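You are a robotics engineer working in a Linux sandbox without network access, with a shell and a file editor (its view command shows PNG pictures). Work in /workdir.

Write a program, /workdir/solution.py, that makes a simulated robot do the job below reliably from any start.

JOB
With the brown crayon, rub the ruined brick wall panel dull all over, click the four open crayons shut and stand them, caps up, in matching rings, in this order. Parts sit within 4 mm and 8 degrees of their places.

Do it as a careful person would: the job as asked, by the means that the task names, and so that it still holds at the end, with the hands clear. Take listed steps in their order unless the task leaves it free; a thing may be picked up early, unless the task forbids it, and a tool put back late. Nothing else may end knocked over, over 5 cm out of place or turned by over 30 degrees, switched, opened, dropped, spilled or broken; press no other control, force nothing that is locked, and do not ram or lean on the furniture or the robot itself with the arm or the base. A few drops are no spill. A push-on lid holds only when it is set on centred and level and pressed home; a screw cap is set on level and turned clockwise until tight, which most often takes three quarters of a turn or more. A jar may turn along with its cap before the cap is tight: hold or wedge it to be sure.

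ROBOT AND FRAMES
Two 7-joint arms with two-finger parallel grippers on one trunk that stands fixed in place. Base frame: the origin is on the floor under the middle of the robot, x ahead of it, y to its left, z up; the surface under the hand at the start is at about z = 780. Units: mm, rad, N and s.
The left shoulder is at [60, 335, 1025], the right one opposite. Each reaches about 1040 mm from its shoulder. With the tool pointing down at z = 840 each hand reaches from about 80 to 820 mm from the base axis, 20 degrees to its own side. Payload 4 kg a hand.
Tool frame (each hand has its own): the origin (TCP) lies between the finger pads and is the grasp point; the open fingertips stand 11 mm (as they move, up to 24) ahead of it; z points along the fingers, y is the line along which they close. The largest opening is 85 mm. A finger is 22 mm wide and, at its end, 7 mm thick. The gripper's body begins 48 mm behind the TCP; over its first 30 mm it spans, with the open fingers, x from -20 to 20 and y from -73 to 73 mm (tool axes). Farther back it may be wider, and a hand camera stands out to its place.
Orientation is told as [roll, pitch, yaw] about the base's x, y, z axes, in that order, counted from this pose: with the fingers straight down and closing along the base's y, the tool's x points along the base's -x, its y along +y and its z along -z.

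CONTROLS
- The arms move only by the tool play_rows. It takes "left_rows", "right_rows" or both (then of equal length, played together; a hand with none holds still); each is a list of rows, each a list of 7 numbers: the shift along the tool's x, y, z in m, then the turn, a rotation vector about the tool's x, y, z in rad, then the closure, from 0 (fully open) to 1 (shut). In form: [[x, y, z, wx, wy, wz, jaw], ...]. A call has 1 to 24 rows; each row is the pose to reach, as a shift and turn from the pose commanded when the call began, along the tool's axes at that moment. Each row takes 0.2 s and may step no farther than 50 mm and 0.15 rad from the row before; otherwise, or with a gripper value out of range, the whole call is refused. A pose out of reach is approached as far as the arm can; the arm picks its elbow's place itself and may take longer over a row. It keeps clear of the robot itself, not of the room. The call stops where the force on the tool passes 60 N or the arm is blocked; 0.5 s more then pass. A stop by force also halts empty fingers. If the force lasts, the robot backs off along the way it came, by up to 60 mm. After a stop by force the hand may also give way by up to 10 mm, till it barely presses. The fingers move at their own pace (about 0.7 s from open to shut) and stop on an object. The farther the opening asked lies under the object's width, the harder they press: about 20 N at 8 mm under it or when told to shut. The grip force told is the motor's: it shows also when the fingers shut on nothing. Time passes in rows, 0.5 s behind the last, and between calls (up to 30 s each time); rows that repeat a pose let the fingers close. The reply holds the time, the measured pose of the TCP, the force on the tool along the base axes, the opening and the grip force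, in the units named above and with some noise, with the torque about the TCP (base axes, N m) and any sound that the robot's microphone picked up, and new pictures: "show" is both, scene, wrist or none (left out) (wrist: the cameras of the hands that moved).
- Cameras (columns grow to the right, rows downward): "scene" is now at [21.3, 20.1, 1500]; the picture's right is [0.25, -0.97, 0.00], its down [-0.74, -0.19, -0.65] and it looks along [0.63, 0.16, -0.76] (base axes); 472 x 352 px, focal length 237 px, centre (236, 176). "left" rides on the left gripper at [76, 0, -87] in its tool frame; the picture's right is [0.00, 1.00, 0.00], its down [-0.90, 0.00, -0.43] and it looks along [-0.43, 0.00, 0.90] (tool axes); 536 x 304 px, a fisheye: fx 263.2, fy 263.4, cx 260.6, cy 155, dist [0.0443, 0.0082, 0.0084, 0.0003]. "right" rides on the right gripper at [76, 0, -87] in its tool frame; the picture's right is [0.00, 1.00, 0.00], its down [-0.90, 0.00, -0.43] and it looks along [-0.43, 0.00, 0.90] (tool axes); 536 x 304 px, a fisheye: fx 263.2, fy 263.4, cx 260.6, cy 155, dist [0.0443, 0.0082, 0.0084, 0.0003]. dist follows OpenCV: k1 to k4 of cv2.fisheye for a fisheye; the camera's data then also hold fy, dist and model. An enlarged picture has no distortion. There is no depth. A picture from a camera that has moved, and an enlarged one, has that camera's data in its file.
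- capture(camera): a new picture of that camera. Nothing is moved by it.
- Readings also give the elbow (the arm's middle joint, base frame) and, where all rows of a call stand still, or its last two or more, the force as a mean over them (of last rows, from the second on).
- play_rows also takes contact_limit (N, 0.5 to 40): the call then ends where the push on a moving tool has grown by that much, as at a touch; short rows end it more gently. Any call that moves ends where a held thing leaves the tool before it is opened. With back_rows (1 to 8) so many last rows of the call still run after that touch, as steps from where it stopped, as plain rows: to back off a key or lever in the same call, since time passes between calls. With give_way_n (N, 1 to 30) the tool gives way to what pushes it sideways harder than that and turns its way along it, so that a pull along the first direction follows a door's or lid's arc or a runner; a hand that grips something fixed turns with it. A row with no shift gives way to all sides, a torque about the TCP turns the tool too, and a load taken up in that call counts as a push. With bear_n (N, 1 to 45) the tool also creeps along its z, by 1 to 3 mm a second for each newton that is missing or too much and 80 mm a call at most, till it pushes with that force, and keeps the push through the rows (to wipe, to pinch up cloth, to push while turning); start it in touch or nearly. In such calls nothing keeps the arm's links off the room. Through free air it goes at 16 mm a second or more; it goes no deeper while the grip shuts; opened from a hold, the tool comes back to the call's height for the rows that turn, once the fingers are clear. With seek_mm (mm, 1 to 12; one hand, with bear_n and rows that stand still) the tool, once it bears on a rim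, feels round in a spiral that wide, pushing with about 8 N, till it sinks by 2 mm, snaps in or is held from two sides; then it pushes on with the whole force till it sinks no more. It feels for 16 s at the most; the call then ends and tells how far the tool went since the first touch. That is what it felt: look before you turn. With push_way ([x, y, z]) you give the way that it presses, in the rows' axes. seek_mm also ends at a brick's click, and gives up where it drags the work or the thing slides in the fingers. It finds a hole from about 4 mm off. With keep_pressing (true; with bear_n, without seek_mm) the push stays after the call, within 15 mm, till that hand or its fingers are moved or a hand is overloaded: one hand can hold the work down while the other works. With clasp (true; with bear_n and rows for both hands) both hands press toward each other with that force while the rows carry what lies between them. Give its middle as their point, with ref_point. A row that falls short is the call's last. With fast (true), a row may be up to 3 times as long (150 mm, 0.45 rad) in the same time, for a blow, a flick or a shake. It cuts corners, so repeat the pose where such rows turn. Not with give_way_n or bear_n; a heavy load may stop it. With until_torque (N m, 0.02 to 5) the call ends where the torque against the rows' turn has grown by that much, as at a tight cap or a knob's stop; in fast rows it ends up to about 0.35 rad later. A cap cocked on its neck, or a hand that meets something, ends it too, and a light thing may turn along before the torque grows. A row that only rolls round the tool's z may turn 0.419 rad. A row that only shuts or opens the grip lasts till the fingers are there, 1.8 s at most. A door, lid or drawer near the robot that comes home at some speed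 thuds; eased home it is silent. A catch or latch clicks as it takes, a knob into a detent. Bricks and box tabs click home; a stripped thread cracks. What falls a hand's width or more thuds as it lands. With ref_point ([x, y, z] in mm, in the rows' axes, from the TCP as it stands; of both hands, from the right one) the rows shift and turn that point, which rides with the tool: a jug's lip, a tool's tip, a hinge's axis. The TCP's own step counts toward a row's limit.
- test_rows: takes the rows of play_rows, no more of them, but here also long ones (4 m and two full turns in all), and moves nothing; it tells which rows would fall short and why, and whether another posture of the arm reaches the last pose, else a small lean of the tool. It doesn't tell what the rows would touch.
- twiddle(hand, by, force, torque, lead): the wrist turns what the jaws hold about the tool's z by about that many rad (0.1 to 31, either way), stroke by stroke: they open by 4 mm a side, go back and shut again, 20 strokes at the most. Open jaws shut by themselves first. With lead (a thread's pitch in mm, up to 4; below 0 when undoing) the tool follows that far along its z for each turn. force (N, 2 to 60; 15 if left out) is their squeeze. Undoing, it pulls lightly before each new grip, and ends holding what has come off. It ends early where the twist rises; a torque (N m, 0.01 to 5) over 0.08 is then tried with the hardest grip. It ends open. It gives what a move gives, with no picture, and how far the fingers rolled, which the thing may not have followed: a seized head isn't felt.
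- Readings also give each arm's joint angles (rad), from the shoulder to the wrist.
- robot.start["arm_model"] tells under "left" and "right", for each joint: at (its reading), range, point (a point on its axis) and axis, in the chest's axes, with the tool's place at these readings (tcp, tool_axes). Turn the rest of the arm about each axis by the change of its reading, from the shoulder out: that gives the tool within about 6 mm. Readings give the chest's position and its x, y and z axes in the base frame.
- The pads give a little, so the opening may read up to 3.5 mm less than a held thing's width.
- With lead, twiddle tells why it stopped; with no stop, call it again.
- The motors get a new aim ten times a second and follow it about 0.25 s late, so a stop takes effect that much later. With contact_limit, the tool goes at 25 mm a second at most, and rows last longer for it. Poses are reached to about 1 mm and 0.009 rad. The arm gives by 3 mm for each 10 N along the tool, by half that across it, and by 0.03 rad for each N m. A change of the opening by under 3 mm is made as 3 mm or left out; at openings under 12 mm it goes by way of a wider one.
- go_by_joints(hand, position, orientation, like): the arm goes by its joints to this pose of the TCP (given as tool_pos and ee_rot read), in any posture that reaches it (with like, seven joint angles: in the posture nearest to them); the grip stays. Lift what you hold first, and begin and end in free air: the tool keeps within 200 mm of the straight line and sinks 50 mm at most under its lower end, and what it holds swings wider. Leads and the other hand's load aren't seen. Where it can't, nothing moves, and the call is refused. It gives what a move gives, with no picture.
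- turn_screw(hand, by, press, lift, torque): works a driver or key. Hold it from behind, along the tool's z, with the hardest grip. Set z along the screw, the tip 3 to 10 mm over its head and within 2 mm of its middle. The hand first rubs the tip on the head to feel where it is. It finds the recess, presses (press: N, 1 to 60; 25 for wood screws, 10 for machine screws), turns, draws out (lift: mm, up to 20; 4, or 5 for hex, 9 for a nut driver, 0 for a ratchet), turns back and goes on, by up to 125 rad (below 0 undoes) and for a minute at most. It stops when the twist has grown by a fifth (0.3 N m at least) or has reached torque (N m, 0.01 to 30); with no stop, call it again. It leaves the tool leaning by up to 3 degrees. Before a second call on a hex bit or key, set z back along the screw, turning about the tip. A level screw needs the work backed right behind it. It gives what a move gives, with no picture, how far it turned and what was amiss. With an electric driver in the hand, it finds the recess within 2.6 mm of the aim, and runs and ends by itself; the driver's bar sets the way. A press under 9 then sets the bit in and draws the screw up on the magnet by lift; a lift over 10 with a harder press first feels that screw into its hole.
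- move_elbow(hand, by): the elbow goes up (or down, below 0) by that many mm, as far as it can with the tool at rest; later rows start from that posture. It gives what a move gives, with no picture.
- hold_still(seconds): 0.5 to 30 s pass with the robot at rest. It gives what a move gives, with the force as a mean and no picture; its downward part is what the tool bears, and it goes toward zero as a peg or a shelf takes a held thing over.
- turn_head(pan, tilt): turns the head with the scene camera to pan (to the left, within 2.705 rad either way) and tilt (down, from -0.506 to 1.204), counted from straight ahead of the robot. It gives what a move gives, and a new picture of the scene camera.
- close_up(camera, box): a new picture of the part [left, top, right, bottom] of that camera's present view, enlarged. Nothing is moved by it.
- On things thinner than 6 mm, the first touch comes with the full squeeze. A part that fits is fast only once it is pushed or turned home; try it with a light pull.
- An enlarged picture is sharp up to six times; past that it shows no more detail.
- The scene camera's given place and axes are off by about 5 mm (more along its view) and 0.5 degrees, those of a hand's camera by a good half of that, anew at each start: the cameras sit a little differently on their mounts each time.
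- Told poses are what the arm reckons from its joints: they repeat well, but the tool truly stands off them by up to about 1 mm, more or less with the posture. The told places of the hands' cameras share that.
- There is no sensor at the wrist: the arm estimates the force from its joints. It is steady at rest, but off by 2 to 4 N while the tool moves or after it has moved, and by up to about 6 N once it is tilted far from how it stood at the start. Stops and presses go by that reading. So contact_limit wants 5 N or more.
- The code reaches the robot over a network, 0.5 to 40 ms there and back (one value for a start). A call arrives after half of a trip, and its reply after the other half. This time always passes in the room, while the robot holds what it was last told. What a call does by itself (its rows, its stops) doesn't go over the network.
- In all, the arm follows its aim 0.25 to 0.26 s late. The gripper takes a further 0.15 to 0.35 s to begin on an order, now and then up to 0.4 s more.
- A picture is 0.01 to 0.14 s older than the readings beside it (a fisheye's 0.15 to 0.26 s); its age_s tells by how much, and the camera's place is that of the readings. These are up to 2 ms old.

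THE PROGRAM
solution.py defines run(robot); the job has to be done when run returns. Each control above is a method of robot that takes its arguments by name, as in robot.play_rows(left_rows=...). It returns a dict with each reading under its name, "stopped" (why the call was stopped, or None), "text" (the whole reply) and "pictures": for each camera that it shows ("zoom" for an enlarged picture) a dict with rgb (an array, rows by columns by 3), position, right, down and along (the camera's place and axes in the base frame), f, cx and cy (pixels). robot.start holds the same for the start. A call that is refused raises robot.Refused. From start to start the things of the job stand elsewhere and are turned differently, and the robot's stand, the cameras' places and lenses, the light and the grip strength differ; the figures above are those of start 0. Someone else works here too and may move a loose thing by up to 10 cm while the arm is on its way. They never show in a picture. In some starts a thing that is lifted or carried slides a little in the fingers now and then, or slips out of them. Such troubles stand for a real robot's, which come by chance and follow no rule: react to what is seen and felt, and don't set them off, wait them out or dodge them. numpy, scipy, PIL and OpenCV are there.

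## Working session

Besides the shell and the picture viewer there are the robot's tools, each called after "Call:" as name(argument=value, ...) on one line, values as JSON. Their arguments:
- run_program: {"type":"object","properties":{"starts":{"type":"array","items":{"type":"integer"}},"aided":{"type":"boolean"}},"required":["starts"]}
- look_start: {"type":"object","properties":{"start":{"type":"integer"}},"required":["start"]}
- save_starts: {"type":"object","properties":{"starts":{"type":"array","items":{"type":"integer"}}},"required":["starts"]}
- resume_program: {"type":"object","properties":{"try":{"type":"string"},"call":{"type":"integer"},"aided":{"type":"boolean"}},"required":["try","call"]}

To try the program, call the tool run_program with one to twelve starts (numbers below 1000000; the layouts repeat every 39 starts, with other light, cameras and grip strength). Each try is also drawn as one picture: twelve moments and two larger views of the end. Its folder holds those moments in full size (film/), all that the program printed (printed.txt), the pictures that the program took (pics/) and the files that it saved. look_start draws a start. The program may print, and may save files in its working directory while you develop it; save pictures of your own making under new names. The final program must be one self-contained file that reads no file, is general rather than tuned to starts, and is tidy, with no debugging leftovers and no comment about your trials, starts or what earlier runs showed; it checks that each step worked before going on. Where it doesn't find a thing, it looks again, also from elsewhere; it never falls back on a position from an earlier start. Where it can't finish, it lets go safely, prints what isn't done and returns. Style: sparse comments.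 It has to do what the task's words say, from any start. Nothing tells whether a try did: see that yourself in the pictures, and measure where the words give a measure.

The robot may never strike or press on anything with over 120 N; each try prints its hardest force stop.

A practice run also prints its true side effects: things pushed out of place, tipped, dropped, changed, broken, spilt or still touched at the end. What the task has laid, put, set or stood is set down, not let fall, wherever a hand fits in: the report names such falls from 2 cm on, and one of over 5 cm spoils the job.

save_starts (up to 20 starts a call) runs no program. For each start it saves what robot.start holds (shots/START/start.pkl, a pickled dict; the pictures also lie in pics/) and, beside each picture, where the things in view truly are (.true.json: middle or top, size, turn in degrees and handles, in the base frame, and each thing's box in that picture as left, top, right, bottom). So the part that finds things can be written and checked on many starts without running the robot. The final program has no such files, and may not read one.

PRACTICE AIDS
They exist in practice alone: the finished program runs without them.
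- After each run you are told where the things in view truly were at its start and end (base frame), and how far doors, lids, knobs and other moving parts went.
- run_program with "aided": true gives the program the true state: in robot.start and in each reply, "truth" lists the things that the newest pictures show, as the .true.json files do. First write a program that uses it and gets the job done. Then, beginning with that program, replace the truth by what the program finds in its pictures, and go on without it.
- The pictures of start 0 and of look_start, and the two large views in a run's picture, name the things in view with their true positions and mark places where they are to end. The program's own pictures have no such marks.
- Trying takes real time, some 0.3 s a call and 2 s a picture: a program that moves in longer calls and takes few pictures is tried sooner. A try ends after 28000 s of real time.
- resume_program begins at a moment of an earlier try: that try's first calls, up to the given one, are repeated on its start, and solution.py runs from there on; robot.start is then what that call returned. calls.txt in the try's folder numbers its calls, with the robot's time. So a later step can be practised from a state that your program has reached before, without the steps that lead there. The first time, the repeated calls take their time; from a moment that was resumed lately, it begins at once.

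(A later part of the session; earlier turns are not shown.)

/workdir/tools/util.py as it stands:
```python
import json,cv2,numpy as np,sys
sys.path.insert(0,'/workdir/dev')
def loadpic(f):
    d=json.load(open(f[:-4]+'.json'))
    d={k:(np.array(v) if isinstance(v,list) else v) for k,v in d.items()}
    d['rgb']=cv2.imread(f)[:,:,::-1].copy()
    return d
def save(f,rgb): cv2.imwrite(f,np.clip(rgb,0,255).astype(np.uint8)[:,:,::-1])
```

```bash
cd /workdir; cat src/b_vision.py
```

```text
# ---------------------------------------------------------------- pictures

class View:
    """A picture together with its camera."""

    def __init__(self, picture, shift=0.0, gains=1.0):
        self.data = picture
        self.rgb = np.float32(np.asarray(picture['rgb']) / 255 * gains)
        self.eye = np.asarray(picture['position'], float) + shift
        self.axes = np.array([picture[k] for k in ('right', 'down', 'along')], float)
        self.tints = {}

    def pixel(self, points):
        return project(self.data, (points - self.eye) @ self.axes.T)

    def sees(self, points, margin=2):
        uv = self.pixel(points)
        return np.all((uv >= margin) & (uv <= np.array(self.rgb.shape[1::-1]) - 1 - margin), -1)

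    def sample(self, image, points):
        uv = self.pixel(points).astype(np.float32)
        count = uv[..., 0].size
        grid = np.resize(uv, (-(-count // 512), 512, 2))
        values = cv2.remap(image, grid, None, cv2.INTER_LINEAR)
        return values.reshape(-1, *image.shape[2:])[:count].reshape(uv.shape[:-1] + image.shape[2:])

    def surroundings(self, image):
        """The median over some 60 mm around each pixel."""
        scale = min(1.0, 0.5 * max(self.eye[2] - MAT, 150) / self.data['f'])
        small = cv2.resize(np.uint8(255 * np.clip(image, 0, 1)), None, fx=scale, fy=scale, interpolation=cv2.INTER_AREA)
        return cv2.resize(cv2.medianBlur(small, 31), image.shape[::-1]) / 255

    def tint(self, name):
        """How much each pixel is of that colour, from 0 to 1."""
        if not self.tints:
            hue, sat, val = cv2.split(cv2.cvtColor(cv2.GaussianBlur(self.rgb, (0, 0), 0.6), cv2.COLOR_RGB2HSV))
            hue = (hue + 180) % 360 - 180
            lit = ramp(val, 0.04, 0.10)
            ground_sat, ground_val = (self.surroundings(c) for c in (sat, val))
            dim = np.float32(ramp(val / np.where(ground_sat > 0.15, ground_val + 0.01, np.percentile(val, 97)), 0.78, 0.6))
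            self.tints = {
                'red': ramp(hue, -15, -5) * ramp(hue, 22, 15) * ramp(sat, 0.50, 0.66) * lit,
                'yellow': ramp(hue, 34, 40) * ramp(hue, 64, 56) * ramp(sat, 0.46, 0.60) * ramp(val, 0.25, 0.4),
                'green': ramp(hue, 55, 65) * ramp(hue, 130, 110) * ramp(sat, 0.25, 0.42) * lit,
                'brown': ramp(hue, 15, 22) * ramp(hue, 56, 47) * ramp(sat, 0.16, 0.28) * dim * lit,
                'white': ramp(sat, 0.30, 0.18) * ramp(val, 0.32, 0.5),
                'brick': ramp(hue, -15, -5) * ramp(hue, 33, 26) * ramp(sat, 0.15, 0.28) * lit,
                'warm': ramp(hue, -15, -5) * ramp(hue, 62, 52) * ramp(sat, 0.09, 0.24) * lit,
                'dark': ramp(val, 0.5, 0.35) * ramp(sat, 0.4, 0.25),
                'light': np.log(val + 0.04),
                'pale': np.log(val * (1 - sat) + 0.04),
            }
        return self.tints[name]

    def shade(self, name, points):
        return self.sample(self.tint(name), points)

    def spots(self, name, z, size, area, count):
        """The places at height z, within area, where most of that colour gathers."""
        grid = level_grid(area, z, size / 6)
        mass = cv2.GaussianBlur(self.shade(name, grid), (0, 0), 2)
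        return [grid[k] for k in peaks(mass - 0.7 * cv2.GaussianBlur(mass, (0, 0), 7), count)]

    def floor(self, point):
        """Height of what a thing at that point lies on: the dark mat or the table."""
        ring = flat(point) + MAT * UP + np.array([25 * level(a) for a in np.arange(0, 6.28, 0.1)])
        ring = ring[self.sees(ring)]
        return MAT if len(ring) and self.shade('dark', ring).mean() > 0.25 else TABLE

    def bare(self, points):
        """Whether nothing but even, light table shows at these points."""
        colours = self.sample(self.rgb, points)
        usual = np.median(colours, axis=0)
        return self.sees(points).all() and usual[0] > 0.35 and np.abs(colours - usual).max() < 0.2


def level_grid(area, z, step):
    x, y = np.meshgrid(np.arange(area[0], area[1], step), np.arange(area[2], area[3], step))
    return np.stack([x, y, np.full(x.shape, z)], -1)


def peaks(values, count):
    found = map(tuple, np.argwhere((values == cv2.dilate(values, np.ones((7, 7)))) & (values > 0.12)))
    return sorted(found, key=lambda k: -values[k])[:count]


def white_gains(view):
    """Gains that make the grid lines of the mat grey."""
    light = view.rgb.max(2)
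    ground = cv2.morphologyEx(light, cv2.MORPH_OPEN, np.ones((9, 9)))
    lines = view.rgb[(ground < 0.35) & (light > ground + 0.15) & (light < 0.95)]
    if len(lines) < 300:
        return 1.0
    return 1 / np.clip(np.median(lines / lines.mean(1, keepdims=True), 0), 0.85, 1.15)


def project(camera, points):
    """Pixels of points given in the camera's axes."""
    x, y, z = np.moveaxis(points, -1, 0)
    if camera.get('model') == 'fisheye':
        r = np.maximum(np.hypot(x, y), 1e-9)
        t = np.arctan2(r, z)
        scale = t * np.polyval([*camera['dist'][::-1], 1], t * t) / r
    else:
        scale = 1 / np.maximum(z, 1.0)
    return np.stack([camera['cx'] + camera['f'] * x * scale,
                     camera['cy'] + camera.get('fy', camera['f']) * y * scale], -1)


def climb(score, x, steps, rounds=4):
    """Maximise score by coordinate steps that halve from round to round."""
    x, steps = np.array(x, float), np.array(steps, float)
    best = score(x)
    for _ in range(rounds):
        for _ in range(10):
            trials = [x + sign * step for step in np.diag(steps) for sign in (1, -1)]
            scores = [score(t) for t in trials]
            if max(scores) <= best:
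                break
            best, x = max(scores), trials[int(np.argmax(scores))]
        steps /= 2
    return best, x


def fit_edges(views, outline, spread, reaches, feature=lambda view: view.rgb):
    """Fit a model's outline to the edges in the views.

    outline(x, view) gives points, outward normals and half-runs along the edge; x starts at zero and
    spread tells how far it may go. Returns x and the share of the outline that lies on an edge.
    """
    x = np.zeros(len(spread))
    for reach in reaches:
        offsets = np.linspace(-reach, reach, 41)
        found = []
        for view in views:
            points, normals, runs = outline(x, view)
            probes = (points[:, None, None] + offsets[:, None, None] * normals[:, None, None]
                      + np.linspace(-1, 1, 7)[:, None] * runs[:, None, None])
            profile = view.sample(feature(view), probes).mean(2).reshape(len(points), len(offsets), -1)
            rise = np.linalg.norm(profile[:, 4:] - profile[:, :-4], axis=-1) * (1 - 0.5 * (offsets[2:-2] / reach) ** 2)
            rise = cv2.GaussianBlur(rise, (5, 1), 1)
            k = np.clip(rise.argmax(1), 1, rise.shape[1] - 2)
            before, peak, after = (rise[np.arange(len(k)), k + d] for d in (-1, 0, 1))
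            bend = np.minimum(before - 2 * peak + after, -1e-6)
            offset = offsets[k + 2] + np.clip((before - after) / (2 * bend), -1, 1) * reach / 20
            weight = np.sqrt(ramp(np.ptp(profile, axis=1).max(1), 0.03, 0.2)) * view.sees(probes).all((1, 2))
            along = view.pixel(points + runs) - view.pixel(points - runs)
            across = along[:, ::-1] * [1, -1] / np.linalg.norm(along, axis=1, keepdims=True)
            per_mm = view.data['f'] / np.linalg.norm(points - view.eye, axis=1, keepdims=True)
            found.append((view, view.pixel(points + offset[:, None] * normals), across / per_mm, weight))

        def misses(x):
            return np.concatenate([((v.pixel(outline(x, v)[0]) - uv) * n).sum(1) for v, uv, n, _ in found])

        weights = np.concatenate([w for *_, w in found])

        def residuals(x):
            miss = misses(x) / (reach / 8)
            return np.r_[weights * np.sign(miss) * np.sqrt(np.log1p(miss ** 2)), x / spread]

        x = least_squares(residuals, x, x_scale=spread, max_nfev=15).x
    return x, float(np.mean((np.abs(misses(x)) < reach / 3) * (weights > 0.4)))


def finger_shift(view, p, R, gap):
    """Where the hand's camera truly sits, in the tool's axes, from the outline of the open pads."""
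    rows = []
    for side in (1, -1):
        face = side * gap / 2
        rows += [([9.2, face + side * d, 9.1], [0.84, 0, 0.54], [0, 0.6, 0]) for d in (1.5, 3, 4.5, 6)]
        rows += [([d, face, 9.8], [0, -side, 0], [1, 0, 0]) for d in (-6, -3, 0, 3, 6)]
        rows += [([-11, face, d], [0, -side, 0], [0, 0, 1]) for d in (3, 0, -3, -6, -9)]
    points, normals, runs = (np.array(column, float) @ R.T for column in zip(*rows))
    points += p
    shifts = np.array(list(itertools.product(range(-13, 14), range(-10, 11), range(-18, 19, 2))))
    inner, outer = (view.sample(view.rgb, points - (shifts @ R.T)[:, None] + d * normals).sum(-1) for d in (-0.8, 0.8))
    start = shifts[np.minimum(outer - inner, 0.6).mean(1).argmax()]
    x, share = fit_edges([view], lambda x, _: (points - R @ (start + x), normals, runs), [4.0] * 3, (2.0, 1.2))
    return share, start + x


# ---------------------------------------------------------------- crayons and caps

def facing(rod, eye):
    """Unit vectors across the rod: toward the eye, and to the side as the eye sees it."""
    side = unit(np.cross(rod.axis, eye - rod.centre))
    return np.cross(side, rod.axis), side


def end_arc(rod, eye, s, way, radius, angles):
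    near, side = facing(rod, eye)
    if way * rod.axis @ (eye - rod.at(s)) > 0:
        near = -near
    cos, sin = np.cos(angles)[:, None], np.sin(angles)[:, None]
    return rod.at(s) + radius * (cos * near + sin * side), cos * side - sin * near


def visible(view, rod, a, b, hidden):
    """Twelve places between a and b that are in the picture and outside the hidden stretch, or none."""
    s = np.linspace(a, b, 24)
    s = s[((s <= hidden[0]) | (s >= hidden[1])) & view.sees(rod.at(s))]
    return s[np.linspace(0, len(s) - 1, 12 * (len(s) > 1)).astype(int)]


def section_scores(view, rod, margin, hidden=(0, 0)):
    """For each section: how much more of its colour shows on it than beside it, apart from a hidden stretch."""
    near, side = facing(rod, view.eye)
    angles = np.linspace(-1.0, 1.0, 6)
    ring = np.cos(angles)[:, None] * near + np.sin(angles)[:, None] * side
    scores = []
    for a, b, radius, tint in rod.sections:
        s = visible(view, rod, a + 0.7, b - 0.7, hidden)
        if not len(s):
            continue
        flanks = [rod.at(s) + way * (radius + margin) * side for way in (1, -1)]
        for end, way, _ in rod.ends:
            if rod.kind == 'cap' and not hidden[0] < end < hidden[1]:
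                flanks += [end_arc(rod, view.eye, end + way * d * margin, way, radius, angles)[0] for d in (0.5, 1)]
        points = np.vstack([*(rod.at(s)[:, None] + radius * ring), *flanks])
        shade, light = view.shade(tint, points), view.shade('light', points)
        low, high = np.sort(light[:72])[[10, -11]]
        beside = (shade[72:] * ramp(light[72:] - high, 0.3, 0.1) * ramp(low - light[72:], 0.5, 0.2)).reshape(-1, 12).mean(1)
        scores.append((tint, shade[:72].mean() - (0.1 if tint == 'white' else 0.5) * (beside.mean() + beside.max())))
    return scores


def mark_scores(view, rod, width, hidden=(0, 0)):
    """For each mark in view: how much paler its white side is."""
    marks = np.array([mark for mark in rod.marks if not hidden[0] < mark[0] < hidden[1]]).reshape(-1, 3, 1)
    if not len(marks):
        return []
    near, side = facing(rod, view.eye)
    s = marks[:, 0] + marks[:, 1] * min(width, 2.2) * np.array([0.5, 1.0, -0.5, -1.0])
    fan = np.array([near, 0.92 * near + 0.4 * side, 0.92 * near - 0.4 * side])
    points = rod.at(s)[:, :, None] + marks[:, 2, None, None] * fan
    pale = view.shade('pale', points).mean(2)
    return list(np.clip(pale @ [1, 1, -1, -1] / 1.2, -1, 1)[view.sees(points).all((1, 2))])


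def likeness(view, rod, margin):
    if not view.sees(rod.points()).all():
        return 0.0
    scores = [score for _, score in section_scores(view, rod, margin)]
    marks = mark_scores(view, rod, margin + 0.5)
    if marks:
        scores.append(np.mean(marks))
    return (np.mean(scores) + min(scores)) / 2


def rod_outline(rod, eye, hidden=(0, 0)):
    """The rod's silhouette and the border of its white barrel, apart from a hidden stretch."""
    near, side = facing(rod, eye)
    s, radius = np.array([(s, r) for a, b, r, _ in rod.sections for s in np.arange(a + 3, b - 2, 2.5)
                          if not hidden[0] < s < hidden[1]]).reshape(-1, 2).T
    lean = (radius / (near @ (eye - rod.centre)))[:, None]
    parts = [(rod.at(s) + radius[:, None] * (way * side * np.sqrt(1 - lean ** 2) + lean * near),
              np.tile(way * side, (len(s), 1)), np.tile(1.2 * rod.axis, (len(s), 1))) for way in (1, -1)]
    arcs = [(s, way, radius - 0.8) for s, way, radius in rod.ends]
    arcs += [(s, 0, radius) for s, _, radius in rod.marks]
    for s, way, radius in arcs:
        if not hidden[0] < s < hidden[1]:
            points, runs = end_arc(rod, eye, s, way, radius, np.linspace(-0.6, 0.6, 5))
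            parts.append((points, np.tile(rod.axis, (5, 1)), 0.7 * runs))
    return [np.vstack(column) for column in zip(*parts)]


def flank_contrasts(view, rod, width, hidden):
    """For each section in view: the step in colour across the weaker of its two flanks."""
    _, side = facing(rod, view.eye)
    found = []
    for a, b, radius, _ in rod.sections:
        s = visible(view, rod, a + 1.5, b - 1.5, hidden)
        if len(s):
            across = np.outer([1, -1], radius + width * np.array([-1, -0.5, 0.5, 1]))
            colours = np.sqrt(view.sample(view.rgb, rod.at(s)[:, None, None] + across[..., None] * side))
            steps = np.linalg.norm(colours[:, :, :2] - colours[:, :, :1:-1], axis=-1)
            found.append(np.tanh(steps / 0.15).mean((0, 2)).min())
    return found


def fit_held(held, p, R, views, search=True):
    """Where a rod sits in the fingers of the hand at p, R; the first view is that hand's own."""
    def pinch(rod):
        return (PAD_MIDDLE - rod.centre) @ rod.axis

    def posed(rod, x):
        """x: slide, sink and tip between the pads, then shift and swing across them."""
        sink = np.cross(rod.axis, Y)
        axis = turn((x[2] * Y + x[4] * sink) / 50) @ rod.axis
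        return replace(rod, axis=axis, centre=rod.at(pinch(rod)) + x[1] * sink + x[3] * Y + (x[0] - pinch(rod)) * axis)

    def behind(rod, clear):
        s = pinch(rod)
        return (-99, s + clear) if rod.axis[0] > 0 else (s - clear, 99)

    def hidden(rod, view):
        if view is views[0] and rod.kind != 'cap':
            return pinch(rod) - 12, pinch(rod) + 12
        return behind(rod, 9 if view is views[0] else 12)

    def score(x, rod, width):
        rod = posed(rod, x)
        seen = rod.carried(R, p)
        coloured = [value for view in views for tint, value in section_scores(view, seen, width, behind(rod, 12))
                    if tint != 'white']
        marks = [value for view in views for value in mark_scores(view, seen, width, behind(rod, 12))]
        return np.mean([np.mean(values) for values in (coloured or [0.0], marks) if values])

    def guide(x, width):
        rod = posed(held, [*x, 0, 0])
        flanks = [value for view in views for value in flank_contrasts(view, rod.carried(R, p), width, behind(rod, 14))]
        return (score([*x, 0, 0], held, max(width, 1.5)) + 0.7 * np.mean(flanks or [0.0])
                - 0.01 * np.linalg.norm(x * np.array([0.5, 1, 0.5] if stereo else [0.5, 3, 1.5])))

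    stereo = len(views) > 1
    if search:
        held = replace(held, centre=held.centre * [1, 0, 1], axis=unit(held.axis * [1, 0, 1]))
        starts = itertools.product(range(-18, 19, 3), (-6, -3, 0, 3, 6) if stereo else (0,), range(-20, 21, 5))
        starts = sorted(starts, key=lambda x: -guide(x, 3.0))
        _, x = max((climb(lambda x: guide(x, 1.5), x, [1.5, 1.5, 3], 3) for x in starts[:3] + [(0, 0, 0)]),
                   key=lambda t: t[0])
        held = posed(held, [*x, 0, 0])
    x, _ = fit_edges(views, lambda x, v: rod_outline(posed(held, x).carried(R, p), v.eye, hidden(held, v)),
                     [2.0, 2.0, 2.0, 1.5, 1.0] if stereo else [2.0, 0.7, 1.0, 0.7, 0.7], (2.5, 1.8, 1.2),
                     lambda view: np.sqrt(view.rgb))
    return score(x, held, 1.5), posed(held, x)


def standing_likeness(view, crayon):
    """How well the part of the crayon above the stand matches the view, near where it was let go."""
    def score(x):
        rod = replace(crayon, centre=crayon.centre + x)
        return np.mean([value for _, value in section_scores(view, rod, 2.0, (-99, -15))] or [0.0])

    return climb(score, [0, 0, 0], [2, 2, 2], 2)[0]


def groove_side(view, cap):
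    """Above zero where the picture shows the groove by the end that the axis points to."""
    near, side = facing(cap, view.eye)
    angles = np.linspace(-1.0, 1.0, 15)
    ring = RADIUS * (np.cos(angles)[:, None] * near + np.sin(angles)[:, None] * side)
    depths = []
    for way in (1, -1):
        s = way * np.arange(12.0, 18.6, 0.125)
        light = np.log(view.sample(view.rgb, cap.at(s)[:, None] + ring).sum(-1) + 0.05)
        dip = np.minimum(light[:-16], light[16:]) - light[8:-8]
        depths.append(np.median(dip, axis=1).max())
    return depths[0] - depths[1]


def lying_places(view, area, model):
    """Places and headings at which the model's sections best match the picture, as seen from above."""
    grid = level_grid(area, MAT + RADIUS, 2.0)
    shades = {tint: view.shade(tint, grid) for *_, tint in model.sections}
    patch = level_grid((-84, 85, -84, 85), 0.0, 2.0)
    headings = np.radians(np.arange(0, 180, 10) if model.kind == 'cap' else np.arange(0, 360, 4))
    matches = []
    for heading in headings:
        s, t = patch @ level(heading), np.abs(patch @ level(heading + math.pi / 2))
        scores = []
        for a, b, radius, tint in model.sections:
            beyond = np.abs(s - (a + b) / 2) - (b - a) / 2
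            outside = np.maximum(beyond, t - radius)
            on, off = outside < -0.5, (outside > 1.5) & (outside < 6) & ((beyond < 0) | (model.kind == 'cap'))
            kernel = on / on.sum() - (0.2 if tint == 'white' else 1.5) * off / off.sum()
            scores.append(cv2.filter2D(shades[tint], -1, kernel, borderType=cv2.BORDER_CONSTANT))
        matches.append((np.mean(scores, 0) + np.min(scores, 0)) / 2)
    best, which = np.max(matches, 0), np.argmax(matches, 0)
    return [(grid[k], headings[which[k]]) for k in peaks(best, 7)]


def find_rods(view, area, colour, kind, panel=None):
    """Likely resting places of that crayon or cap within the area, each with its score."""
    def posed(spot, height, axis):
        z = (PANEL_TOP if panel and panel.holds(spot) else view.floor(spot)) + height
        return Rod(colour, kind, spot + (view.eye - spot) * (z - spot[2]) / (view.eye[2] - spot[2]), axis)

    def nudged(rod, x):
        along = X if rod.upright else rod.axis
        return replace(rod, centre=rod.centre + x[0] * along + x[1] * np.cross(UP, along),
                       axis=turn(x[2] / rod.span[1] * UP) @ rod.axis)

    rods = [posed(spot, RADIUS, level(heading)) for spot, heading in lying_places(view, area, Rod(colour, kind, X, X))]
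    if kind == 'cap':
        rods += [posed(spot, CAP_HALF, -UP) for spot in view.spots(colour, MAT + CAP_HALF, 15, area, 14)]
    found = []
    for rod in rods:
        def rough(x):
            return likeness(view, nudged(rod, x), 3.0)

        _, x = climb(rough, max(([s, 0, 0] for s in range(-10, 11, 2)), key=rough), [2] * 3, 2)
        score, x = climb(lambda x: sum(likeness(view, nudged(rod, x), m) for m in (0.7, 2)) / 2, x, [1] * 3, 3)
        rod = nudged(rod, x)
        if kind == 'cap' and not rod.upright:
            score -= max(barrel_beyond(view, rod, way) for way in (1, -1))
            if groove_side(view, rod) < 0:
                rod.axis = -rod.axis
        found.append((score, rod))
    return found


def barrel_beyond(view, cap, way):
    """Above zero where a would-be cap runs on into a white barrel with a coloured far end."""
    white = view.shade('white', cap.at(way * np.linspace(28, 70, 15)) + RADIUS * UP).mean()
    far = view.shade(cap.colour, cap.at(way * np.linspace(75, 120, 15)) + RADIUS * UP).mean()
    return ramp(white, 0.5, 0.75) * ramp(far, 0.05, 0.2)
```

```bash
cd /workdir; ls runs/033_start130 | head -30; wc -l runs/033_start130/dev.txt; tail -60 runs/033_start130/dev.txt | cut -c1-220; cat dev/log.py dev/drop.py
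```

```text
calls.txt
ck_157.pkl
ck_38.pkl
ck_93.pkl
dev.txt
film
film.png
log.pkl
pics
printed.txt
solution.py
81 runs/033_start130/dev.txt
[56 132s] == lay right
[60 139s]    held brown crayon n1 sc 0.92 prior-true [-1.5  0.7  0.4  0.2  0.1] fit-true [-0.5 -0.   0.2  1.3  0.4] 28.0
[62 142s]   feel right True short [ 0.5  0.4 14.8] z 805.6 F [-0.8  2.5 -1.8] [-0.6  1.4  0. ] 
[70 152s] look right brown crayon True sc 0.89 [ 370.8 -128.7  787.5] -180 err [-0.2  1.3 -0.9] axerr [-0.   0.4  0. ]
[74 160s]   feel right True short [0.5 0.  7.6] z 804.5 F [-2.9  0.8 -1.3] [-1.7  1.1 -0.3] 
[77 163s] took right brown crayon roll 0.0 gap 14.4 33.7 [-18.8   0.    6.8] [7.1 0.  7.1] q [ 0.   1.  -0.6  1.4  0.1  1.5  2.5]
[82 174s] look left panel True sc 0.81 [713.2 -94.5 793. ] 75.8 err [0.2 0.5]
[85 182s]   feel left True short [0.5 0.4 9.5] z 816.8 F [2.1 2.2 0.3] [2.1 1.8 2.5] 
[87 183s] stays True [714.8 -91.  793. ] 75.6 err [0.8 4. ]
[88 183s]   tight right None 0.3 -1.1
[89 187s] DROP right brown crayon open [ 568.7 -219.5  883.8] [-0.3  0.3 -0.9] rub
[90 189s] heard thud
Trouble: the brown crayon slipped out of the fingers.
[91 190s] == let_go 
[91 190s]   bear 816.6/15
[93 193s] == rub right
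[98 202s] note brown crayon open [ 618.9 -253.5  793.5] -40 err [-3.1 -0.3  0.5] axerr [  16.2 -112.8    0. ]
[99 202s] noreach right hand would fall short: row 8, 9, 10, 11, 12 (row 8: joint 6, 7 at its end (1 is at the shoulder); short by 8.0 mm and 1.728 rad; another posture
[100 202s] noreach right hand would fall short: row 8, 9, 10, 11, 12 (row 8: joint 6, 7 at its end (1 is at the shoulder); short by 9.0 mm and 2.042 rad; another posture
[104 210s] look right brown crayon True sc 0.57 [ 623.4 -260.4  793.5] -40 err [-7.7  0.7  0.5] axerr [-113.9   -1.9    0. ]
[109 218s]   feel right True short [ 0.  -0.8  8.4] z 810.4 F [-0.5  1.  -0.1] [-0.2 -0.5  1.1] 
[112 222s] took right brown crayon roll 0.0 gap 14.4 33.2 [ 0.8  0.  18. ] [-10.  -0.  -0.] q [-0.1  0.8 -0.4  1.3  0.3  1.   2.1]
[112 222s] == lay right
[116 229s]    held brown crayon n1 sc 0.53 prior-true [ 8.4  0.   0.1 -0.   0. ] fit-true [ 11.7   4.4   0.2 -15.5  -0.8] 28.0
[118 232s]   feel right True short [ 0.1 -0.  25.1] z 817.0 F [0.5 1.9 0.1] [-0.2 -0.1  0.5] 
[119 233s]   feel right True short [ 0.3  0.4 24.6] z 816.5 F [-0.2 -0.1  0.5] [0.7 1.1 0. ] 
[120 234s]   feel right True short [ 0.1 -1.1 23.5] z 815.4 F [0.7 1.1 0. ] [ 1.3  1.5 -1.7] 
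Trouble: the brown crayon did not come to lie on the table.
[121 235s] == let_go 
[123 237s] == lay right
[126 240s]    held brown crayon n1 sc 0.57 prior-true [ 12.2   4.6  -0.6 -13.2  -0.7] fit-true [ 12.3   4.8  -0.5 -16.6  -0.7] 28.0
[128 243s]   feel right True short [ 0.6  0.2 24.8] z 816.6 F [0.6 0.8 1.9] [-0.5  0.  -0.7] 
[129 244s]   feel right True short [ 0.   0.3 24.1] z 815.9 F [-0.5  0.  -0.7] [-2.   1.6  2.8] 
[130 245s]   feel right True short [-0.2  0.4 23.9] z 815.7 F [-2.   1.6  2.8] [-0.7  2.   2.8] 
Trouble: the brown crayon did not come to lie on the table.
[131 246s] == let_go 
[133 248s] == lay right
[136 251s]    held brown crayon n1 sc 0.61 prior-true [ 12.1   5.   -0.1 -14.6  -0.5] fit-true [ 12.3   4.3  -0.2 -17.2  -0.4] 28.0
[138 254s]   feel right True short [-0.6 -0.2 25.4] z 817.3 F [ 0.1  1.2 -0.6] [-0.2 -1.4  0.9] 
[139 255s]   feel right True short [-0.6 -0.1 24.8] z 816.7 F [-0.2 -1.4  0.9] [ 0.1  2.9 -1.3] 
[140 256s]   feel right True short [-0.5  0.3 24.4] z 816.3 F [ 0.1  2.9 -1.3] [-0.8 -0.3  1. ] 
Trouble: the brown crayon did not come to lie on the table.
[141 256s] == let_go 
[143 259s] == lay right
[144 259s] noreach right hand would fall short: row 10, 11 (row 10: joint 4 at its end (1 is at the shoulder); short by 6.0 mm and 0.0 rad; no clear posture reaches the 
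[145 259s] noreach right hand would fall short: row 8, 9, 10, 11 (row 8: joint 4 at its end (1 is at the shoulder); short by 12.0 mm and 0.035 rad; no clear posture reac
[148 262s]    held brown crayon n1 sc 0.64 prior-true [ 12.8   3.4  -0.4 -15.5  -0.7] fit-true [ 12.9   5.7  -0.6 -22.   -0.1] 28.0
[150 266s]   feel right True short [ 3.2 -1.1 19.6] z 811.5 F [-0.5 -0.8  6.9] [ 1.2 -1.1  0.1] 
[151 267s]   feel right True short [ 1.9 -0.9 17.2] z 809.1 F [ 1.2 -1.1  0.1] [-2.8  0.9  1.7] 
[157 285s] joints right [ 1.7  0.5  0.8  1.6  0.2  1.2 -1.6] -> [-0.   0.1  0.   1.7 -0.   1.4  2.2]
[157 285s] == rub right
[163 292s] look right brown crayon False sc 0.41 NOT FOUND
[173 321s] note brown crayon open [375.2  -1.4 787.5] -34 err [-2.  -0.1 -0.5] axerr [-0.   0.1  0. ]
[174 321s] noreach right hand would fall short: row 8, 9, 10, 11, 12 (row 8: joint 6, 7 at its end (1 is at the shoulder); short by 6.0 mm and 1.012 rad; another posture
[175 321s] noreach right hand would fall short: row 8, 9, 10, 11, 12 (row 8: joint 6, 7 at its end (1 is at the shoulder); short by 6.0 mm and 1.012 rad; another posture
[176 321s] noreach right hand would fall short: row 8, 9, 10, 11, 12 (row 8: joint 6, 7 at its end (1 is at the shoulder); short by 5.0 mm and 1.169 rad; another posture
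[181 329s] look right brown crayon False sc 0.40 NOT FOUND
[236 496s] note brown crayon open [374.9  -0.9 787.5] -34 err [-1.4  1.8 -0.5] axerr [ 0.2 -0.1  0. ]
[243 510s] look right brown crayon False sc 0.24 NOT FOUND
[256 549s] END [] set() set()


# ================= development logging
import pickle, sys, time, traceback
np.set_printoptions(precision=1, suppress=True, linewidth=200)
LOG = []
TRUE = {}; FRESH = {}
NAMES = {'panel': 'ruined brick wall panel', 'stand': 'crayon stand'}
def tname(n): return NAMES.get(n, n.replace(' cap', ' crayon cap'))
_print = print
DEV = open('dev.txt', 'w')
def print(*a, **k):
    _print(*a, file=DEV, flush=True)
    if re.match('Trouble|Done|Not done', str(a[0])): _print(*a)
def say(job, *a): print(f"[{job.ncall} {job.readings['clock']:.0f}s]", *a)
_call = Job.call
def call(self, control, **kw):
    self.ncall = getattr(self, 'ncall', 0) + 1
    if control == 'go_by_joints': self.q0 = np.array(self.readings[kw['hand'] + '_joint angles'])
    if self.readings['clock'] > 2600 or COUNT['look'] > 26 or COUNT['trouble'] > 9: raise SystemExit('dev budget')
    r = _call(self, control, **kw)
    for t in r.get('truth') or []: TRUE[t['name']] = t; FRESH[t['name']] = self.ncall
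    if control == 'go_by_joints': say(self, 'joints', kw['hand'], self.q0, '->', np.array(r[kw['hand'] + '_joint angles']))
    if r.get('heard'): say(self, 'heard', r['heard'])
    if r.get('stopped') and 'contact_limit' not in kw: say(self, 'STOP', r['stopped'])
    if control == 'test_rows' and 'every row is in reach' not in r['text'].lower(): say(self, 'noreach', r['text'][:150].replace('\n', ' '))
    return r
Job.call = call
COUNT = Counter()
_play = Hand.play
def play(self, poses, **k):
    try: return _play(self, poses, **k)
    except Trouble as t:
        if 'get there' in str(t) and not k: say(self.job, 'SHORT', self.name, 'at', self.pos, 'for', poses[-1][0], 'q', self.reading('joint angles'), [f.name for f in traceback.extract_stack()[-7:-1]])
        raise
Hand.play = play
def rod_err(rod, R=np.eye(3)):
    t = TRUE.get(tname(rod.name))
    if not t: return ''
    k = TRUE.get(rod.colour + ' crayon twist knob') if rod.kind != 'cap' else None
    return f"err {R.T @ (rod.centre - t['centre'])}" + (f" axerr {R.T @ (rod.axis - k['axis']) * 57}" if k else f" tilt {t['tilt']}/{math.degrees(math.acos(abs(rod.axis[2]))):.0f} yaw {t['yaw']}")
def wrap(cls, name, after=None, before=None):
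    f = getattr(cls, name)
    def g(self, *a, **k):
        if before: before(self, *a, **k)
        r = f(self, *a, **k)
        if after: after(self, r, *a, **k)
        return r
    setattr(cls, name, g)
def thing_err(job, name, hand):
    th = job.places.get(name); t = TRUE.get(tname(name))
    if th is None or name in job.doubted: return 'NOT FOUND'
    if isinstance(th, Rod): return f"{th.centre} {'UP' if th.upright else round(math.degrees(bearing(th.axis)))} " + rod_err(th, hand.rot)
    return f"{th.centre} " + (f"{math.degrees(th.angle):.1f}" if name == 'panel' else '') + (f" err {(th.centre - t['centre'])[:2]}" if t else '')
wrap(Job, 'note', lambda j, r, name, th: say(j, 'note', name, getattr(th, 'kind', ''), thing_err(j, name, j.left)) if sys._getframe(2).f_code.co_name == 'search' else None)
wrap(Job, 'look_down', before=lambda *a: COUNT.update(['look']))
wrap(Job, 'let_go', before=lambda *a: COUNT.update(['trouble']))
wrap(Job, 'push_cap_home', before=lambda j: say(j, '  q', j.left.reading('joint angles'), j.right.reading('joint angles')))
wrap(Job, 'check_wax', before=lambda j, h, *a: say(j, '  q', j.left.reading('joint angles'), j.right.reading('joint angles')))
wrap(Job, 'watch', lambda j, r, ring: say(j, '  q', j.left.reading('joint angles'), j.right.reading('joint angles')))
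_choose = Hand.choose
def choose(self, options, poses, gap=None, target=None, least=TIGHT):
    r = _choose(self, options, poses, gap, target, least)
    rooms = [min(self.clearance(*pose, gap, target) for pose in poses(o)) for o in ([r] if r else options)]
    if rooms and max(rooms) < 4: say(self.job, '  tight', self.name, target and target.name, r, np.round(max(rooms), 1))
    return r
Hand.choose = choose
SCORES = []
wrap(Job, 'judge', lambda j, r, name, hand, p: SCORES.append(f'{r[0]:.2f}'))
def scores():
    s = ' '.join(SCORES[-4:]); SCORES.clear(); return 'sc ' + s
wrap(Job, 'look_again', before=lambda *a: SCORES.clear())
wrap(Job, 'look_again', lambda j, r, hand, name: say(j, 'look', hand.name, name, r, scores(), thing_err(j, name, hand)))
wrap(Job, 'panel_stays', lambda j, r, hand: say(j, 'stays', r, thing_err(j, 'panel', hand)))
wrap(Job, 'close_on', lambda j, r, hand, rod, grip: say(j, 'took', hand.name, rod.name, 'roll', grip.roll, 'gap', hand.gap, hand.reading('gripper_force'), hand.held.centre, hand.held.axis * 10, 'q', hand.reading('joint angles')))
wrap(Hand, 'calibrate', lambda h, r: say(h.job, 'calib', h.name, h.camera_shift, 'q', h.reading('joint angles')))
wrap(Hand, 'feel', lambda h, r, p, R, *a: say(h.job, '  feel', h.name, r, 'short', h.pos - p, 'z', round(h.pos[2], 1), 'F', h.before, h.reading('ft_force'), f"mouth {h.job.mouth():.1f} FL {h.job.left.reading('ft_force')}" if h.job.left.held and h.job.right.held else ''))
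BEAR = []
wrap(Hand, 'bear', lambda h, r, poses, f, **k: BEAR.append(f"{h.pos[2]:.1f}/{h.reading('ft_force')[2]:.0f}"))
def flush(h, *a):
    if BEAR: say(h.job, '  bear', ' '.join(BEAR)); BEAR.clear()
wrap(Hand, 'lift', before=flush)
wrap(Hand, 'idle_force', lambda h, r: say(h.job, 'idle', r))
def pre(h, *a): h.before = h.reading('ft_force')
wrap(Hand, 'feel', before=pre)
for n in ('rub', 'cap', 'stand_up', 'let_go', 'lay'):
    wrap(Job, n, before=lambda j, *a, n=n: say(j, '==', n, getattr(a[0], 'name', a[0]) if a else ''))
def vkey(v):
    return ({k: x for k, x in v.data.items() if k != 'rgb'}, int(np.asarray(v.data['rgb'])[::16, ::16].astype(int).sum()), v.eye,
            v.rgb.sum((0, 1), dtype=float) * 255 / np.asarray(v.data['rgb'], float).sum((0, 1)))
_find_rods = find_rods
def find_rods(view, area, colour, kind, panel=None):
    r = _find_rods(view, area, colour, kind, panel)
    n = tname(Rod(colour, kind, X, X).name)
    LOG.append(('find', vkey(view), area, colour, kind, panel and panel.__dict__, TRUE.get(n) if FRESH.get(n, -9) >= JOB.ncall - 8 else None, JOB.ncall))
    return r
_fit_held = fit_held
CHEAT = False
def true_held(held, p, R):
    t = TRUE.get(tname(held.name))
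    if not t or FRESH.get(t['name'], -9) < JOB.ncall - 1: return None
    ax = R @ held.axis
    k = TRUE.get(held.colour + ' crayon twist knob') if held.kind != 'cap' else None
    if k and FRESH[k['name']] >= JOB.ncall - 1: a = np.array(k['axis'], float)
    else:
        ti, ya = math.radians(t['tilt']), math.radians(t['yaw'])
        cands = [s * (math.sin(ti) * level(ya + q * math.pi / 2) + math.cos(ti) * UP) for s in (1, -1) for q in range(4)]
        a = max(cands, key=lambda c: c @ ax)
        if held.kind != 'cap' and abs(a @ ax) < 0.9: a = ax
        if held.kind == 'cap' or not k: a = flat(unit(flat(ax))) * math.sqrt(1 - a[2] ** 2) + a[2] * UP
    return replace(held, centre=np.array(t['centre'], float), axis=unit(a)).carried(R.T, -R.T @ p)
def diff(a, b):
    """slide, sink at the pads, lateral, tilt, swing"""
    sink = np.cross(b.axis, Y); s = (PAD_MIDDLE - b.centre) @ b.axis
    d = a.at(s) - b.at(s)
    return np.array([d @ b.axis, d @ sink, d[1], 57.3 * (a.axis - b.axis) @ sink, 57.3 * (a.axis - b.axis)[1]])
def fit_held(held, p, R, views, search=True):
    score, new = _fit_held(held, p, R, views, search)
    true = true_held(held, p, R)
    note = f"prior-true {diff(held, true)} fit-true {diff(new, true)}" if true else f"fit-prior {diff(new, held)}"
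    if KEEP: LOG.append(('held', held.__dict__, p, R, [vkey(v) for v in views], search, true and true.__dict__, JOB.ncall))
    if CHEAT and true and (score < 0.3 or np.abs(diff(new, true) / [2.5, 2, 2, 2.5, 2.5]).max() > 1):
        note += ' CHEAT'; new = true; s0 = score; score = 1.0; note += f' {s0:.2f}'
    say(JOB, f"   held {held.name} n{len(views)} sc {score:.2f}", note, (TRUE.get('brown crayon stick') or {}).get('now', '') if held.colour == 'brown' else '')
    return score, new
_see_ring = Job.see_ring
def see_ring(self, colour, views):
    centre = self.places['stand'].rings[colour]
    T = TRUE.get('crayon stand'); z = np.array([v.eye[2] for v in views])
    LOG.append(('ring', [vkey(v) for v in views], centre, colour, T, JOB.ncall))
    new = _see_ring(self, colour, views)
    err = ''
    if T:
        rings = [np.array(T['centre']) + 35.36 * level(math.radians(T['yaw'] + 45 + 90 * k)) for k in range(4)]
        err = min((new - r for r in rings), key=np.linalg.norm)[:2]
    print(f"   ring {colour} n{len(views)} {new[:2]} d {(new - centre)[:2]} err {err} dz {np.array([v.eye[2] for v in views]) - z}")
    return new
Job.see_ring = see_ring
_standing = standing_likeness
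def standing_likeness(view, crayon):
    s = _standing(view, crayon); print(f'   standing {crayon.colour} {s:.2f}', rod_err(crayon)); return s
KEEP = True
RESUME = None
def enc(t): return t and (type(t).__name__, t.__dict__)
def dec(t): return t and globals()[t[0]](**t[1])
def checkpoint(j):
    st = dict(places={k: enc(v) for k, v in j.places.items()}, blocked=[enc(b) for b in j.blocked],
              views=[(v.data, v.eye) for v in j.table_views],
              hands=[dict(jaw=h.jaw, lens=h.lens, camera_shift=h.camera_shift, gains=h.gains) for h in j.hands], held=[enc(h.held) for h in j.hands],
              strokes=[j.strokes[h] for h in j.hands], rubbed=[h.name for h in j.rubbed], plain={k: getattr(j, k) for k in ('doubted', 'shut', 'stood', 'ncall', 'mistakes')})
    pickle.dump(st, open(f'ck_{j.ncall}.pkl', 'wb'))
def restore(robot, f):
    st = pickle.load(open(f, 'rb'))
    robot.start['pictures'] = dict(left=None, right=None)
    j = Job(robot)
    j.places = {k: dec(v) for k, v in st['places'].items()}; j.blocked = [dec(b) for b in st['blocked']]
    j.table_views = [View(d, e - np.array(d['position'])) for d, e in st['views']]
    for h, d, held, n in zip(j.hands, st['hands'], st['held'], st['strokes']):
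        h.__dict__.update(d); h.held = dec(held); j.strokes[h] = n
    j.rubbed = {h for h in j.hands if h.name in st['rubbed']}; j.__dict__.update(st['plain'])
    return j
for n in ('rub', 'cap', 'stand_up'):
    wrap(Job, n, before=lambda j, *a: checkpoint(j))
def tweak(job): pass
def run(robot):
    global JOB
    if RESUME: JOB = restore(robot, RESUME)
    else: JOB = Job(robot); JOB.ncall = 0
    try:
        tweak(JOB)
        JOB.work()
    except (Exception, SystemExit):
        traceback.print_exc(file=__import__('sys').stdout, limit=-3)
    say(JOB, 'END', [h.name for h in JOB.rubbed], JOB.shut, JOB.stood)
    if KEEP: pickle.dump(LOG, open('log.pkl', 'wb'))


def tweak(job):
    rng = np.random.default_rng(int(np.asarray(job.robot.start['pictures']['left']['rgb'], np.int64).sum()) % 2 ** 31)
    picks = set(rng.choice(np.arange(1, 26), 2, replace=False).tolist())
    print('picks', picks)
    count = Counter()
    _travel = Hand.travel
    def travel(self, p, R):
        count['n'] += bool(self.held)
        if self.held and count['n'] in picks:
            up, *over, down = self.route(p, R)
            path = straight(self.pose, up, 20.0) + [up]
            for pose in over:
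                path += straight(path[-1], pose)
            self.play(path[:rng.integers(1, len(path) + 1)])
            say(job, 'DROP', self.name, self.held.name, self.held.kind, self.rod.centre, self.rod.axis, sys._getframe(1).f_code.co_name)
            for jaw in (0.7, 1.0):
                self.jaw = jaw
                job.call('play_rows', **self.rows([self.pose] * 2))
            job.check_holds()
        _travel(self, p, R)
    Hand.travel = travel
```

```bash
cd /workdir; ls runs/033_start130/pics | grep png | tr '\n' ' '; cat tools/lib.py; cat tools/mont.py
```

```text
000_left.png 000_right.png 000_scene.png 004_zoom.png 008_left.png 012_zoom.png 016_right.png 022_left.png 023_zoom.png 024_zoom.png 025_zoom.png 026_zoom.png 028_zoom.png 030_zoom.png 032_zoom.png 038_right.png 039_zoom.png 040_zoom.png 047_left.png 053_right.png 054_zoom.png 062_zoom.png 067_zoom.png 080_zoom.png 091_zoom.png 106_zoom.png 112_left.png 123_right.png 124_zoom.png 131_zoom.png 144_zoom.png 155_zoom.png 166_zoom.png 179_zoom.png 195_zoom.png 196_right.png 201_left.png 202_zoom.png 206_right.png 207_zoom.png 215_zoom.png 216_right.png 219_right.png 220_zoom.png 225_left.png 230_right.png 234_left.png 239_right.png 243_left.png 248_right.png 251_right.png 252_zoom.png 257_left.png 260_left.png 265_right.png 269_left.png 274_right.png 278_left.png 284_zoom.png 285_right.png 290_right.png 294_left.png 299_right.png import sys,pickle,time,glob
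sys.path[:0]=['/workdir/tools','/workdir/dev']
exec(''.join(open('/workdir/src/'+f).read() for f in ('a_geometry.py','b_vision.py','c_things.py')))
from util import loadpic, save
np.set_printoptions(precision=2,suppress=True,linewidth=170)
def held_logs(run):
    out=[]
    for e in pickle.load(open(f'/workdir/runs/{run}/log.pkl','rb')):
        if e[0]!='held': continue
        _,h,p,R,vs,search,T=e
        views=[]
        for data,eye,gl,gr in vs:
            v=View(data,eye-np.array(data['position']),1.0); views.append(v)
        out.append((Rod(**h),p,R,views,search,T))
    return out
def true_rod(rod,T):
    n=rod.name.replace(' cap',' crayon cap'); t=T.get(n)
    if not t: return None
    k=T.get(rod.colour+' crayon twist knob')
    ax=np.array(k['axis'],float) if k and rod.kind!='cap' else rod.axis
    return replace(rod,centre=np.array(t['centre'],float),axis=unit(ax))
def draw(view,pts,img,col,sc=1):
    for u,v in view.pixel(pts): cv2.circle(img,(int(round((u+.5)*sc-.5)),int(round((v+.5)*sc-.5))),1,col,-1)
_IDX={}
def getview(run,key):
    data,chk,eye,gains=key
    if run not in _IDX:
        _IDX[run]={int(cv2.imread(f)[::16,::16].astype(int).sum()):f for f in glob.glob(f'/workdir/runs/{run}/pics/*.png')}
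    f=_IDX[run][chk]
    v=View(dict(data,rgb=cv2.imread(f)[:,:,::-1].copy()),eye-np.array(data['position']),gains); v.file=f
    return v
def logs(run,kind): return [e[1:] for e in pickle.load(open(f'/workdir/runs/{run}/log.pkl','rb')) if e[0]==kind]
import sys,cv2,numpy as np
out=sys.argv[1]; cols=int(sys.argv[2]); sc=float(sys.argv[3]); fs=sys.argv[4:]
ims=[cv2.imread(f) for f in fs]
ims=[cv2.resize(i,None,fx=sc,fy=sc,interpolation=cv2.INTER_CUBIC if sc>1 else cv2.INTER_AREA) for i in ims]
H=max(i.shape[0] for i in ims);W=max(i.shape[1] for i in ims)
rows=(len(ims)+cols-1)//cols
M=np.zeros((H*rows,W*cols,3),np.uint8)
for k,i in enumerate(ims):
    y,x=k//cols*H,k%cols*W
    M[y:y+i.shape[0],x:x+i.shape[1]]=i
    cv2.putText(M,fs[k].split('/')[-1][:-4],(x+3,y+14),0,0.45,(0,255,255),1)
cv2.imwrite(out,M)
```

```bash
cd /workdir; grep -n -E "Trouble|DROP|ring yellow|yellow cap" runs/033_start123/dev.txt | cut -c1-200; echo; grep -n -E "Trouble|DROP|stays|bear" runs/033_start131/dev.txt | cut -c1-260
```

```text
13:[30 73s] note yellow cap cap [ 752.8 -161.8  793.5] -91 err [-0.  -3.3  0.5] tilt 90/90 yaw 90.0
79:[275 654s] DROP right brown cap cap [ 367.8 -336.2  836.1] [-0.4  0.5 -0.8] cap
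80:Trouble: the brown cap slipped out of the fingers.
126:[399 838s] DROP right yellow crayon open [599.  -60.5 826.2] [-0.7 -0.7 -0.1] lay
127:Trouble: the yellow crayon slipped out of the fingers.
133:[416 865s] look right yellow cap True sc 0.88 [ 749.5 -161.5  793.5] -91 err [-1.5 -0.5  0.5] tilt 90/90 yaw 90.0
135:[423 875s] took right yellow cap roll 0.0 gap 14.5 38.9 [-0.2 -0.  17.6] [-10.  -0.   0.] q [ 0.4  1.3  0.8  0.4 -0.7  1.6  1.5]
137:[426 880s]    held yellow cap n1 sc 0.45 prior-true [ 2.   0.3 -0.4 -0.8  0. ] fit-true [ 2.6  0.1  0.7 -0.4 -0.3] 
139:[437 897s] look right yellow cap True sc 0.93 [ 373.  -129.2  787.5] 179 err [ 0.  -0.2 -0.5] tilt 90/90 yaw 0.0
141:[444 907s] took right yellow cap roll 0.0 gap 14.5 39.2 [ 7.9 -0.  17.1] [10. -0.  0.] q [ 0.7  0.5  0.2  2.  -0.1  0.6  2.7]
146:[462 938s]    held yellow cap n1 sc 0.21 prior-true [-0.7  0.4 -0.2 -0.   0. ] fit-true [-1.8  0.4  0.4  3.2  0.3] 
147:Trouble: the yellow cap is not seen as it should be in the fingers.
153:[479 969s]    held yellow cap n1 sc 0.57 prior-true [ 0.  -0.1 -0.2  0.  -0. ] fit-true [-0.7 -0.1 -0.1  0.1 -0.1] 
156:[492 988s] look right yellow cap True sc 0.95 [ 369.6 -130.8  787.5] 179 err [-0.6 -0.8 -0.5] tilt 90/90 yaw 0.0
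158:[499 998s] took right yellow cap roll 0.0 gap 14.5 38.8 [ 8.2 -0.  17.3] [10. -0.  0.] q [ 0.6  0.5  0.1  2.1 -0.1  0.6  2.7]
163:[517 1028s]    held yellow cap n1 sc 0.35 prior-true [-1.3 -0.5 -0.3  0.1 -0. ] fit-true [-1.8  0.1  0.1  0.5  0.2] 
165:[521 1031s]    held yellow cap n2 sc 0.40 prior-true [-1.1 -0.1  0.8  0.3 -0.1] fit-true [ 0.4 -1.1  1.  -0.3 -0.4] 
167:[526 1036s]    held yellow cap n2 sc 0.33 prior-true [ 0.6 -1.1  0.6 -0.2  0.1] fit-true [ 0.3 -1.7  0.6  0.5 -0. ] 
169:[529 1038s]    held yellow cap n2 sc 0.29 prior-true [-0.3 -0.9  0.5 -0.   0. ] fit-true [ 0.1 -0.   0.4 -0.7  0.2] 
256:   ring yellow n1 [736.8 170.8] d [-0.1  0.8] err [1.8 0.8] dz [0.]
257:Trouble: the yellow ring is not where it was.
268:   ring yellow n1 [737.1 171. ] d [-0.1  0.8] err [2.1 1. ] dz [0.]
269:   ring yellow n2 [737.  170.1] d [-0.1 -0.8] err [2.  0.1] dz [-0.8 -0.6]
271:Trouble: the yellow ring is not where it was.
282:   ring yellow n1 [737.4 170.9] d [0.4 1. ] err [2.4 0.9] dz [0.]
283:   ring yellow n2 [737.2 170.1] d [-0.2 -0.9] err [2.2 0.1] dz [-0.5 -0.7]
285:Trouble: the yellow ring is not where it was.
296:   ring yellow n1 [737.3 170.8] d [0.  0.7] err [2.3 0.8] dz [0.]
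297:   ring yellow n2 [737. 170.] d [-0.3 -0.8] err [2. 0.] dz [-0.7 -0.7]
299:Trouble: the yellow ring is not where it was.
310:   ring yellow n1 [737.2 171.2] d [0.2 1. ] err [2.2 1.2] dz [0.]
311:   ring yellow n2 [736.9 170. ] d [-0.4 -1.2] err [1.9 0. ] dz [-0.9 -0.8]
313:   ring yellow n2 [736.7 170.1] d [-0.2  0.1] err [1.7 0.1] dz [-1.1 -0.9]

20:[53 119s] stays True [715.  -39.9 793. ] 75.8 err [1.  6.1]
26:Trouble: the crayon gave way on the panel.
28:[68 150s]   bear 816.6/15 856.0/4 856.1/4 855.5/5 848.6/4
39:[107 216s] stays True [728.1 -42.4 793. ] 87.0 err [-0.9  3.6]
44:[132 286s]   bear 816.3/15 856.8/4 856.8/5 856.9/5 856.8/3 856.6/4 856.7/4 856.6/5 856.5/5 856.6/4 856.4/5 856.3/6 856.5/4 856.3/4 856.2/3
45:[134 287s] stays True [728.  -45.3 793. ] 86.9 err [-1.   1.7]
49:[153 348s]   bear 856.3/5 856.2/4 856.1/5 856.3/3 856.1/5 856.0/3 855.9/6 856.0/3 856.2/4 855.8/5 855.9/5 856.0/2 855.7/5 855.9/5
50:[155 349s] stays True [728.  -45.4 793. ] 86.8 err [-1.   1.6]
54:[174 412s]   bear 855.8/3 856.0/4 855.9/5 855.9/4 855.8/4 855.7/4 855.7/5 855.7/5 855.8/3 855.7/4 855.9/4 855.7/5 855.8/5 855.9/3
55:[176 413s] stays True [728.4 -45.8 793. ] 87.0 err [-0.6  1.2]
67:[215 484s] stays True [730.3 -45.  793. ] 87.2 err [1.3 1. ]
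72:[240 553s]   bear 817.2/14 856.3/3 856.1/1 856.0/2 856.2/-0 856.3/2 856.2/1 856.0/2 855.8/2 855.7/1 855.9/2 855.6/1 855.8/1 855.6/3 855.6/0
73:[242 554s] stays True [730.2 -45.5 793. ] 87.5 err [1.2 0.5]
77:[261 616s]   bear 855.4/1 855.3/1 855.5/0 855.5/-0 855.2/1 855.2/2 855.2/1 854.9/2 855.1/2 855.2/0 855.0/2 855.2/-0 855.0/0 855.1/1
78:[263 617s] stays True [730.  -45.7 793. ] 87.6 err [0.  0.3]
82:[282 679s]   bear 854.6/1 855.1/0 854.7/0 854.8/1 854.6/1 854.8/-1 854.7/3 854.7/1 854.7/1 854.7/1 854.4/1 854.5/1 854.4/1 854.3/0
83:[284 680s] stays True [730.1 -45.9 793. ] 87.8 err [0.1 0.1]
107:[361 796s] DROP right brown cap cap [ 387.  -225.4  829.2] [-0.2  1.  -0. ] cap
108:Trouble: the brown cap slipped out of the fingers.
156:[506 1016s] DROP right yellow cap cap [ 365.6 -333.5  822.4] [-0.5  0.8 -0. ] cap
157:Trouble: the yellow cap slipped out of the fingers.
```

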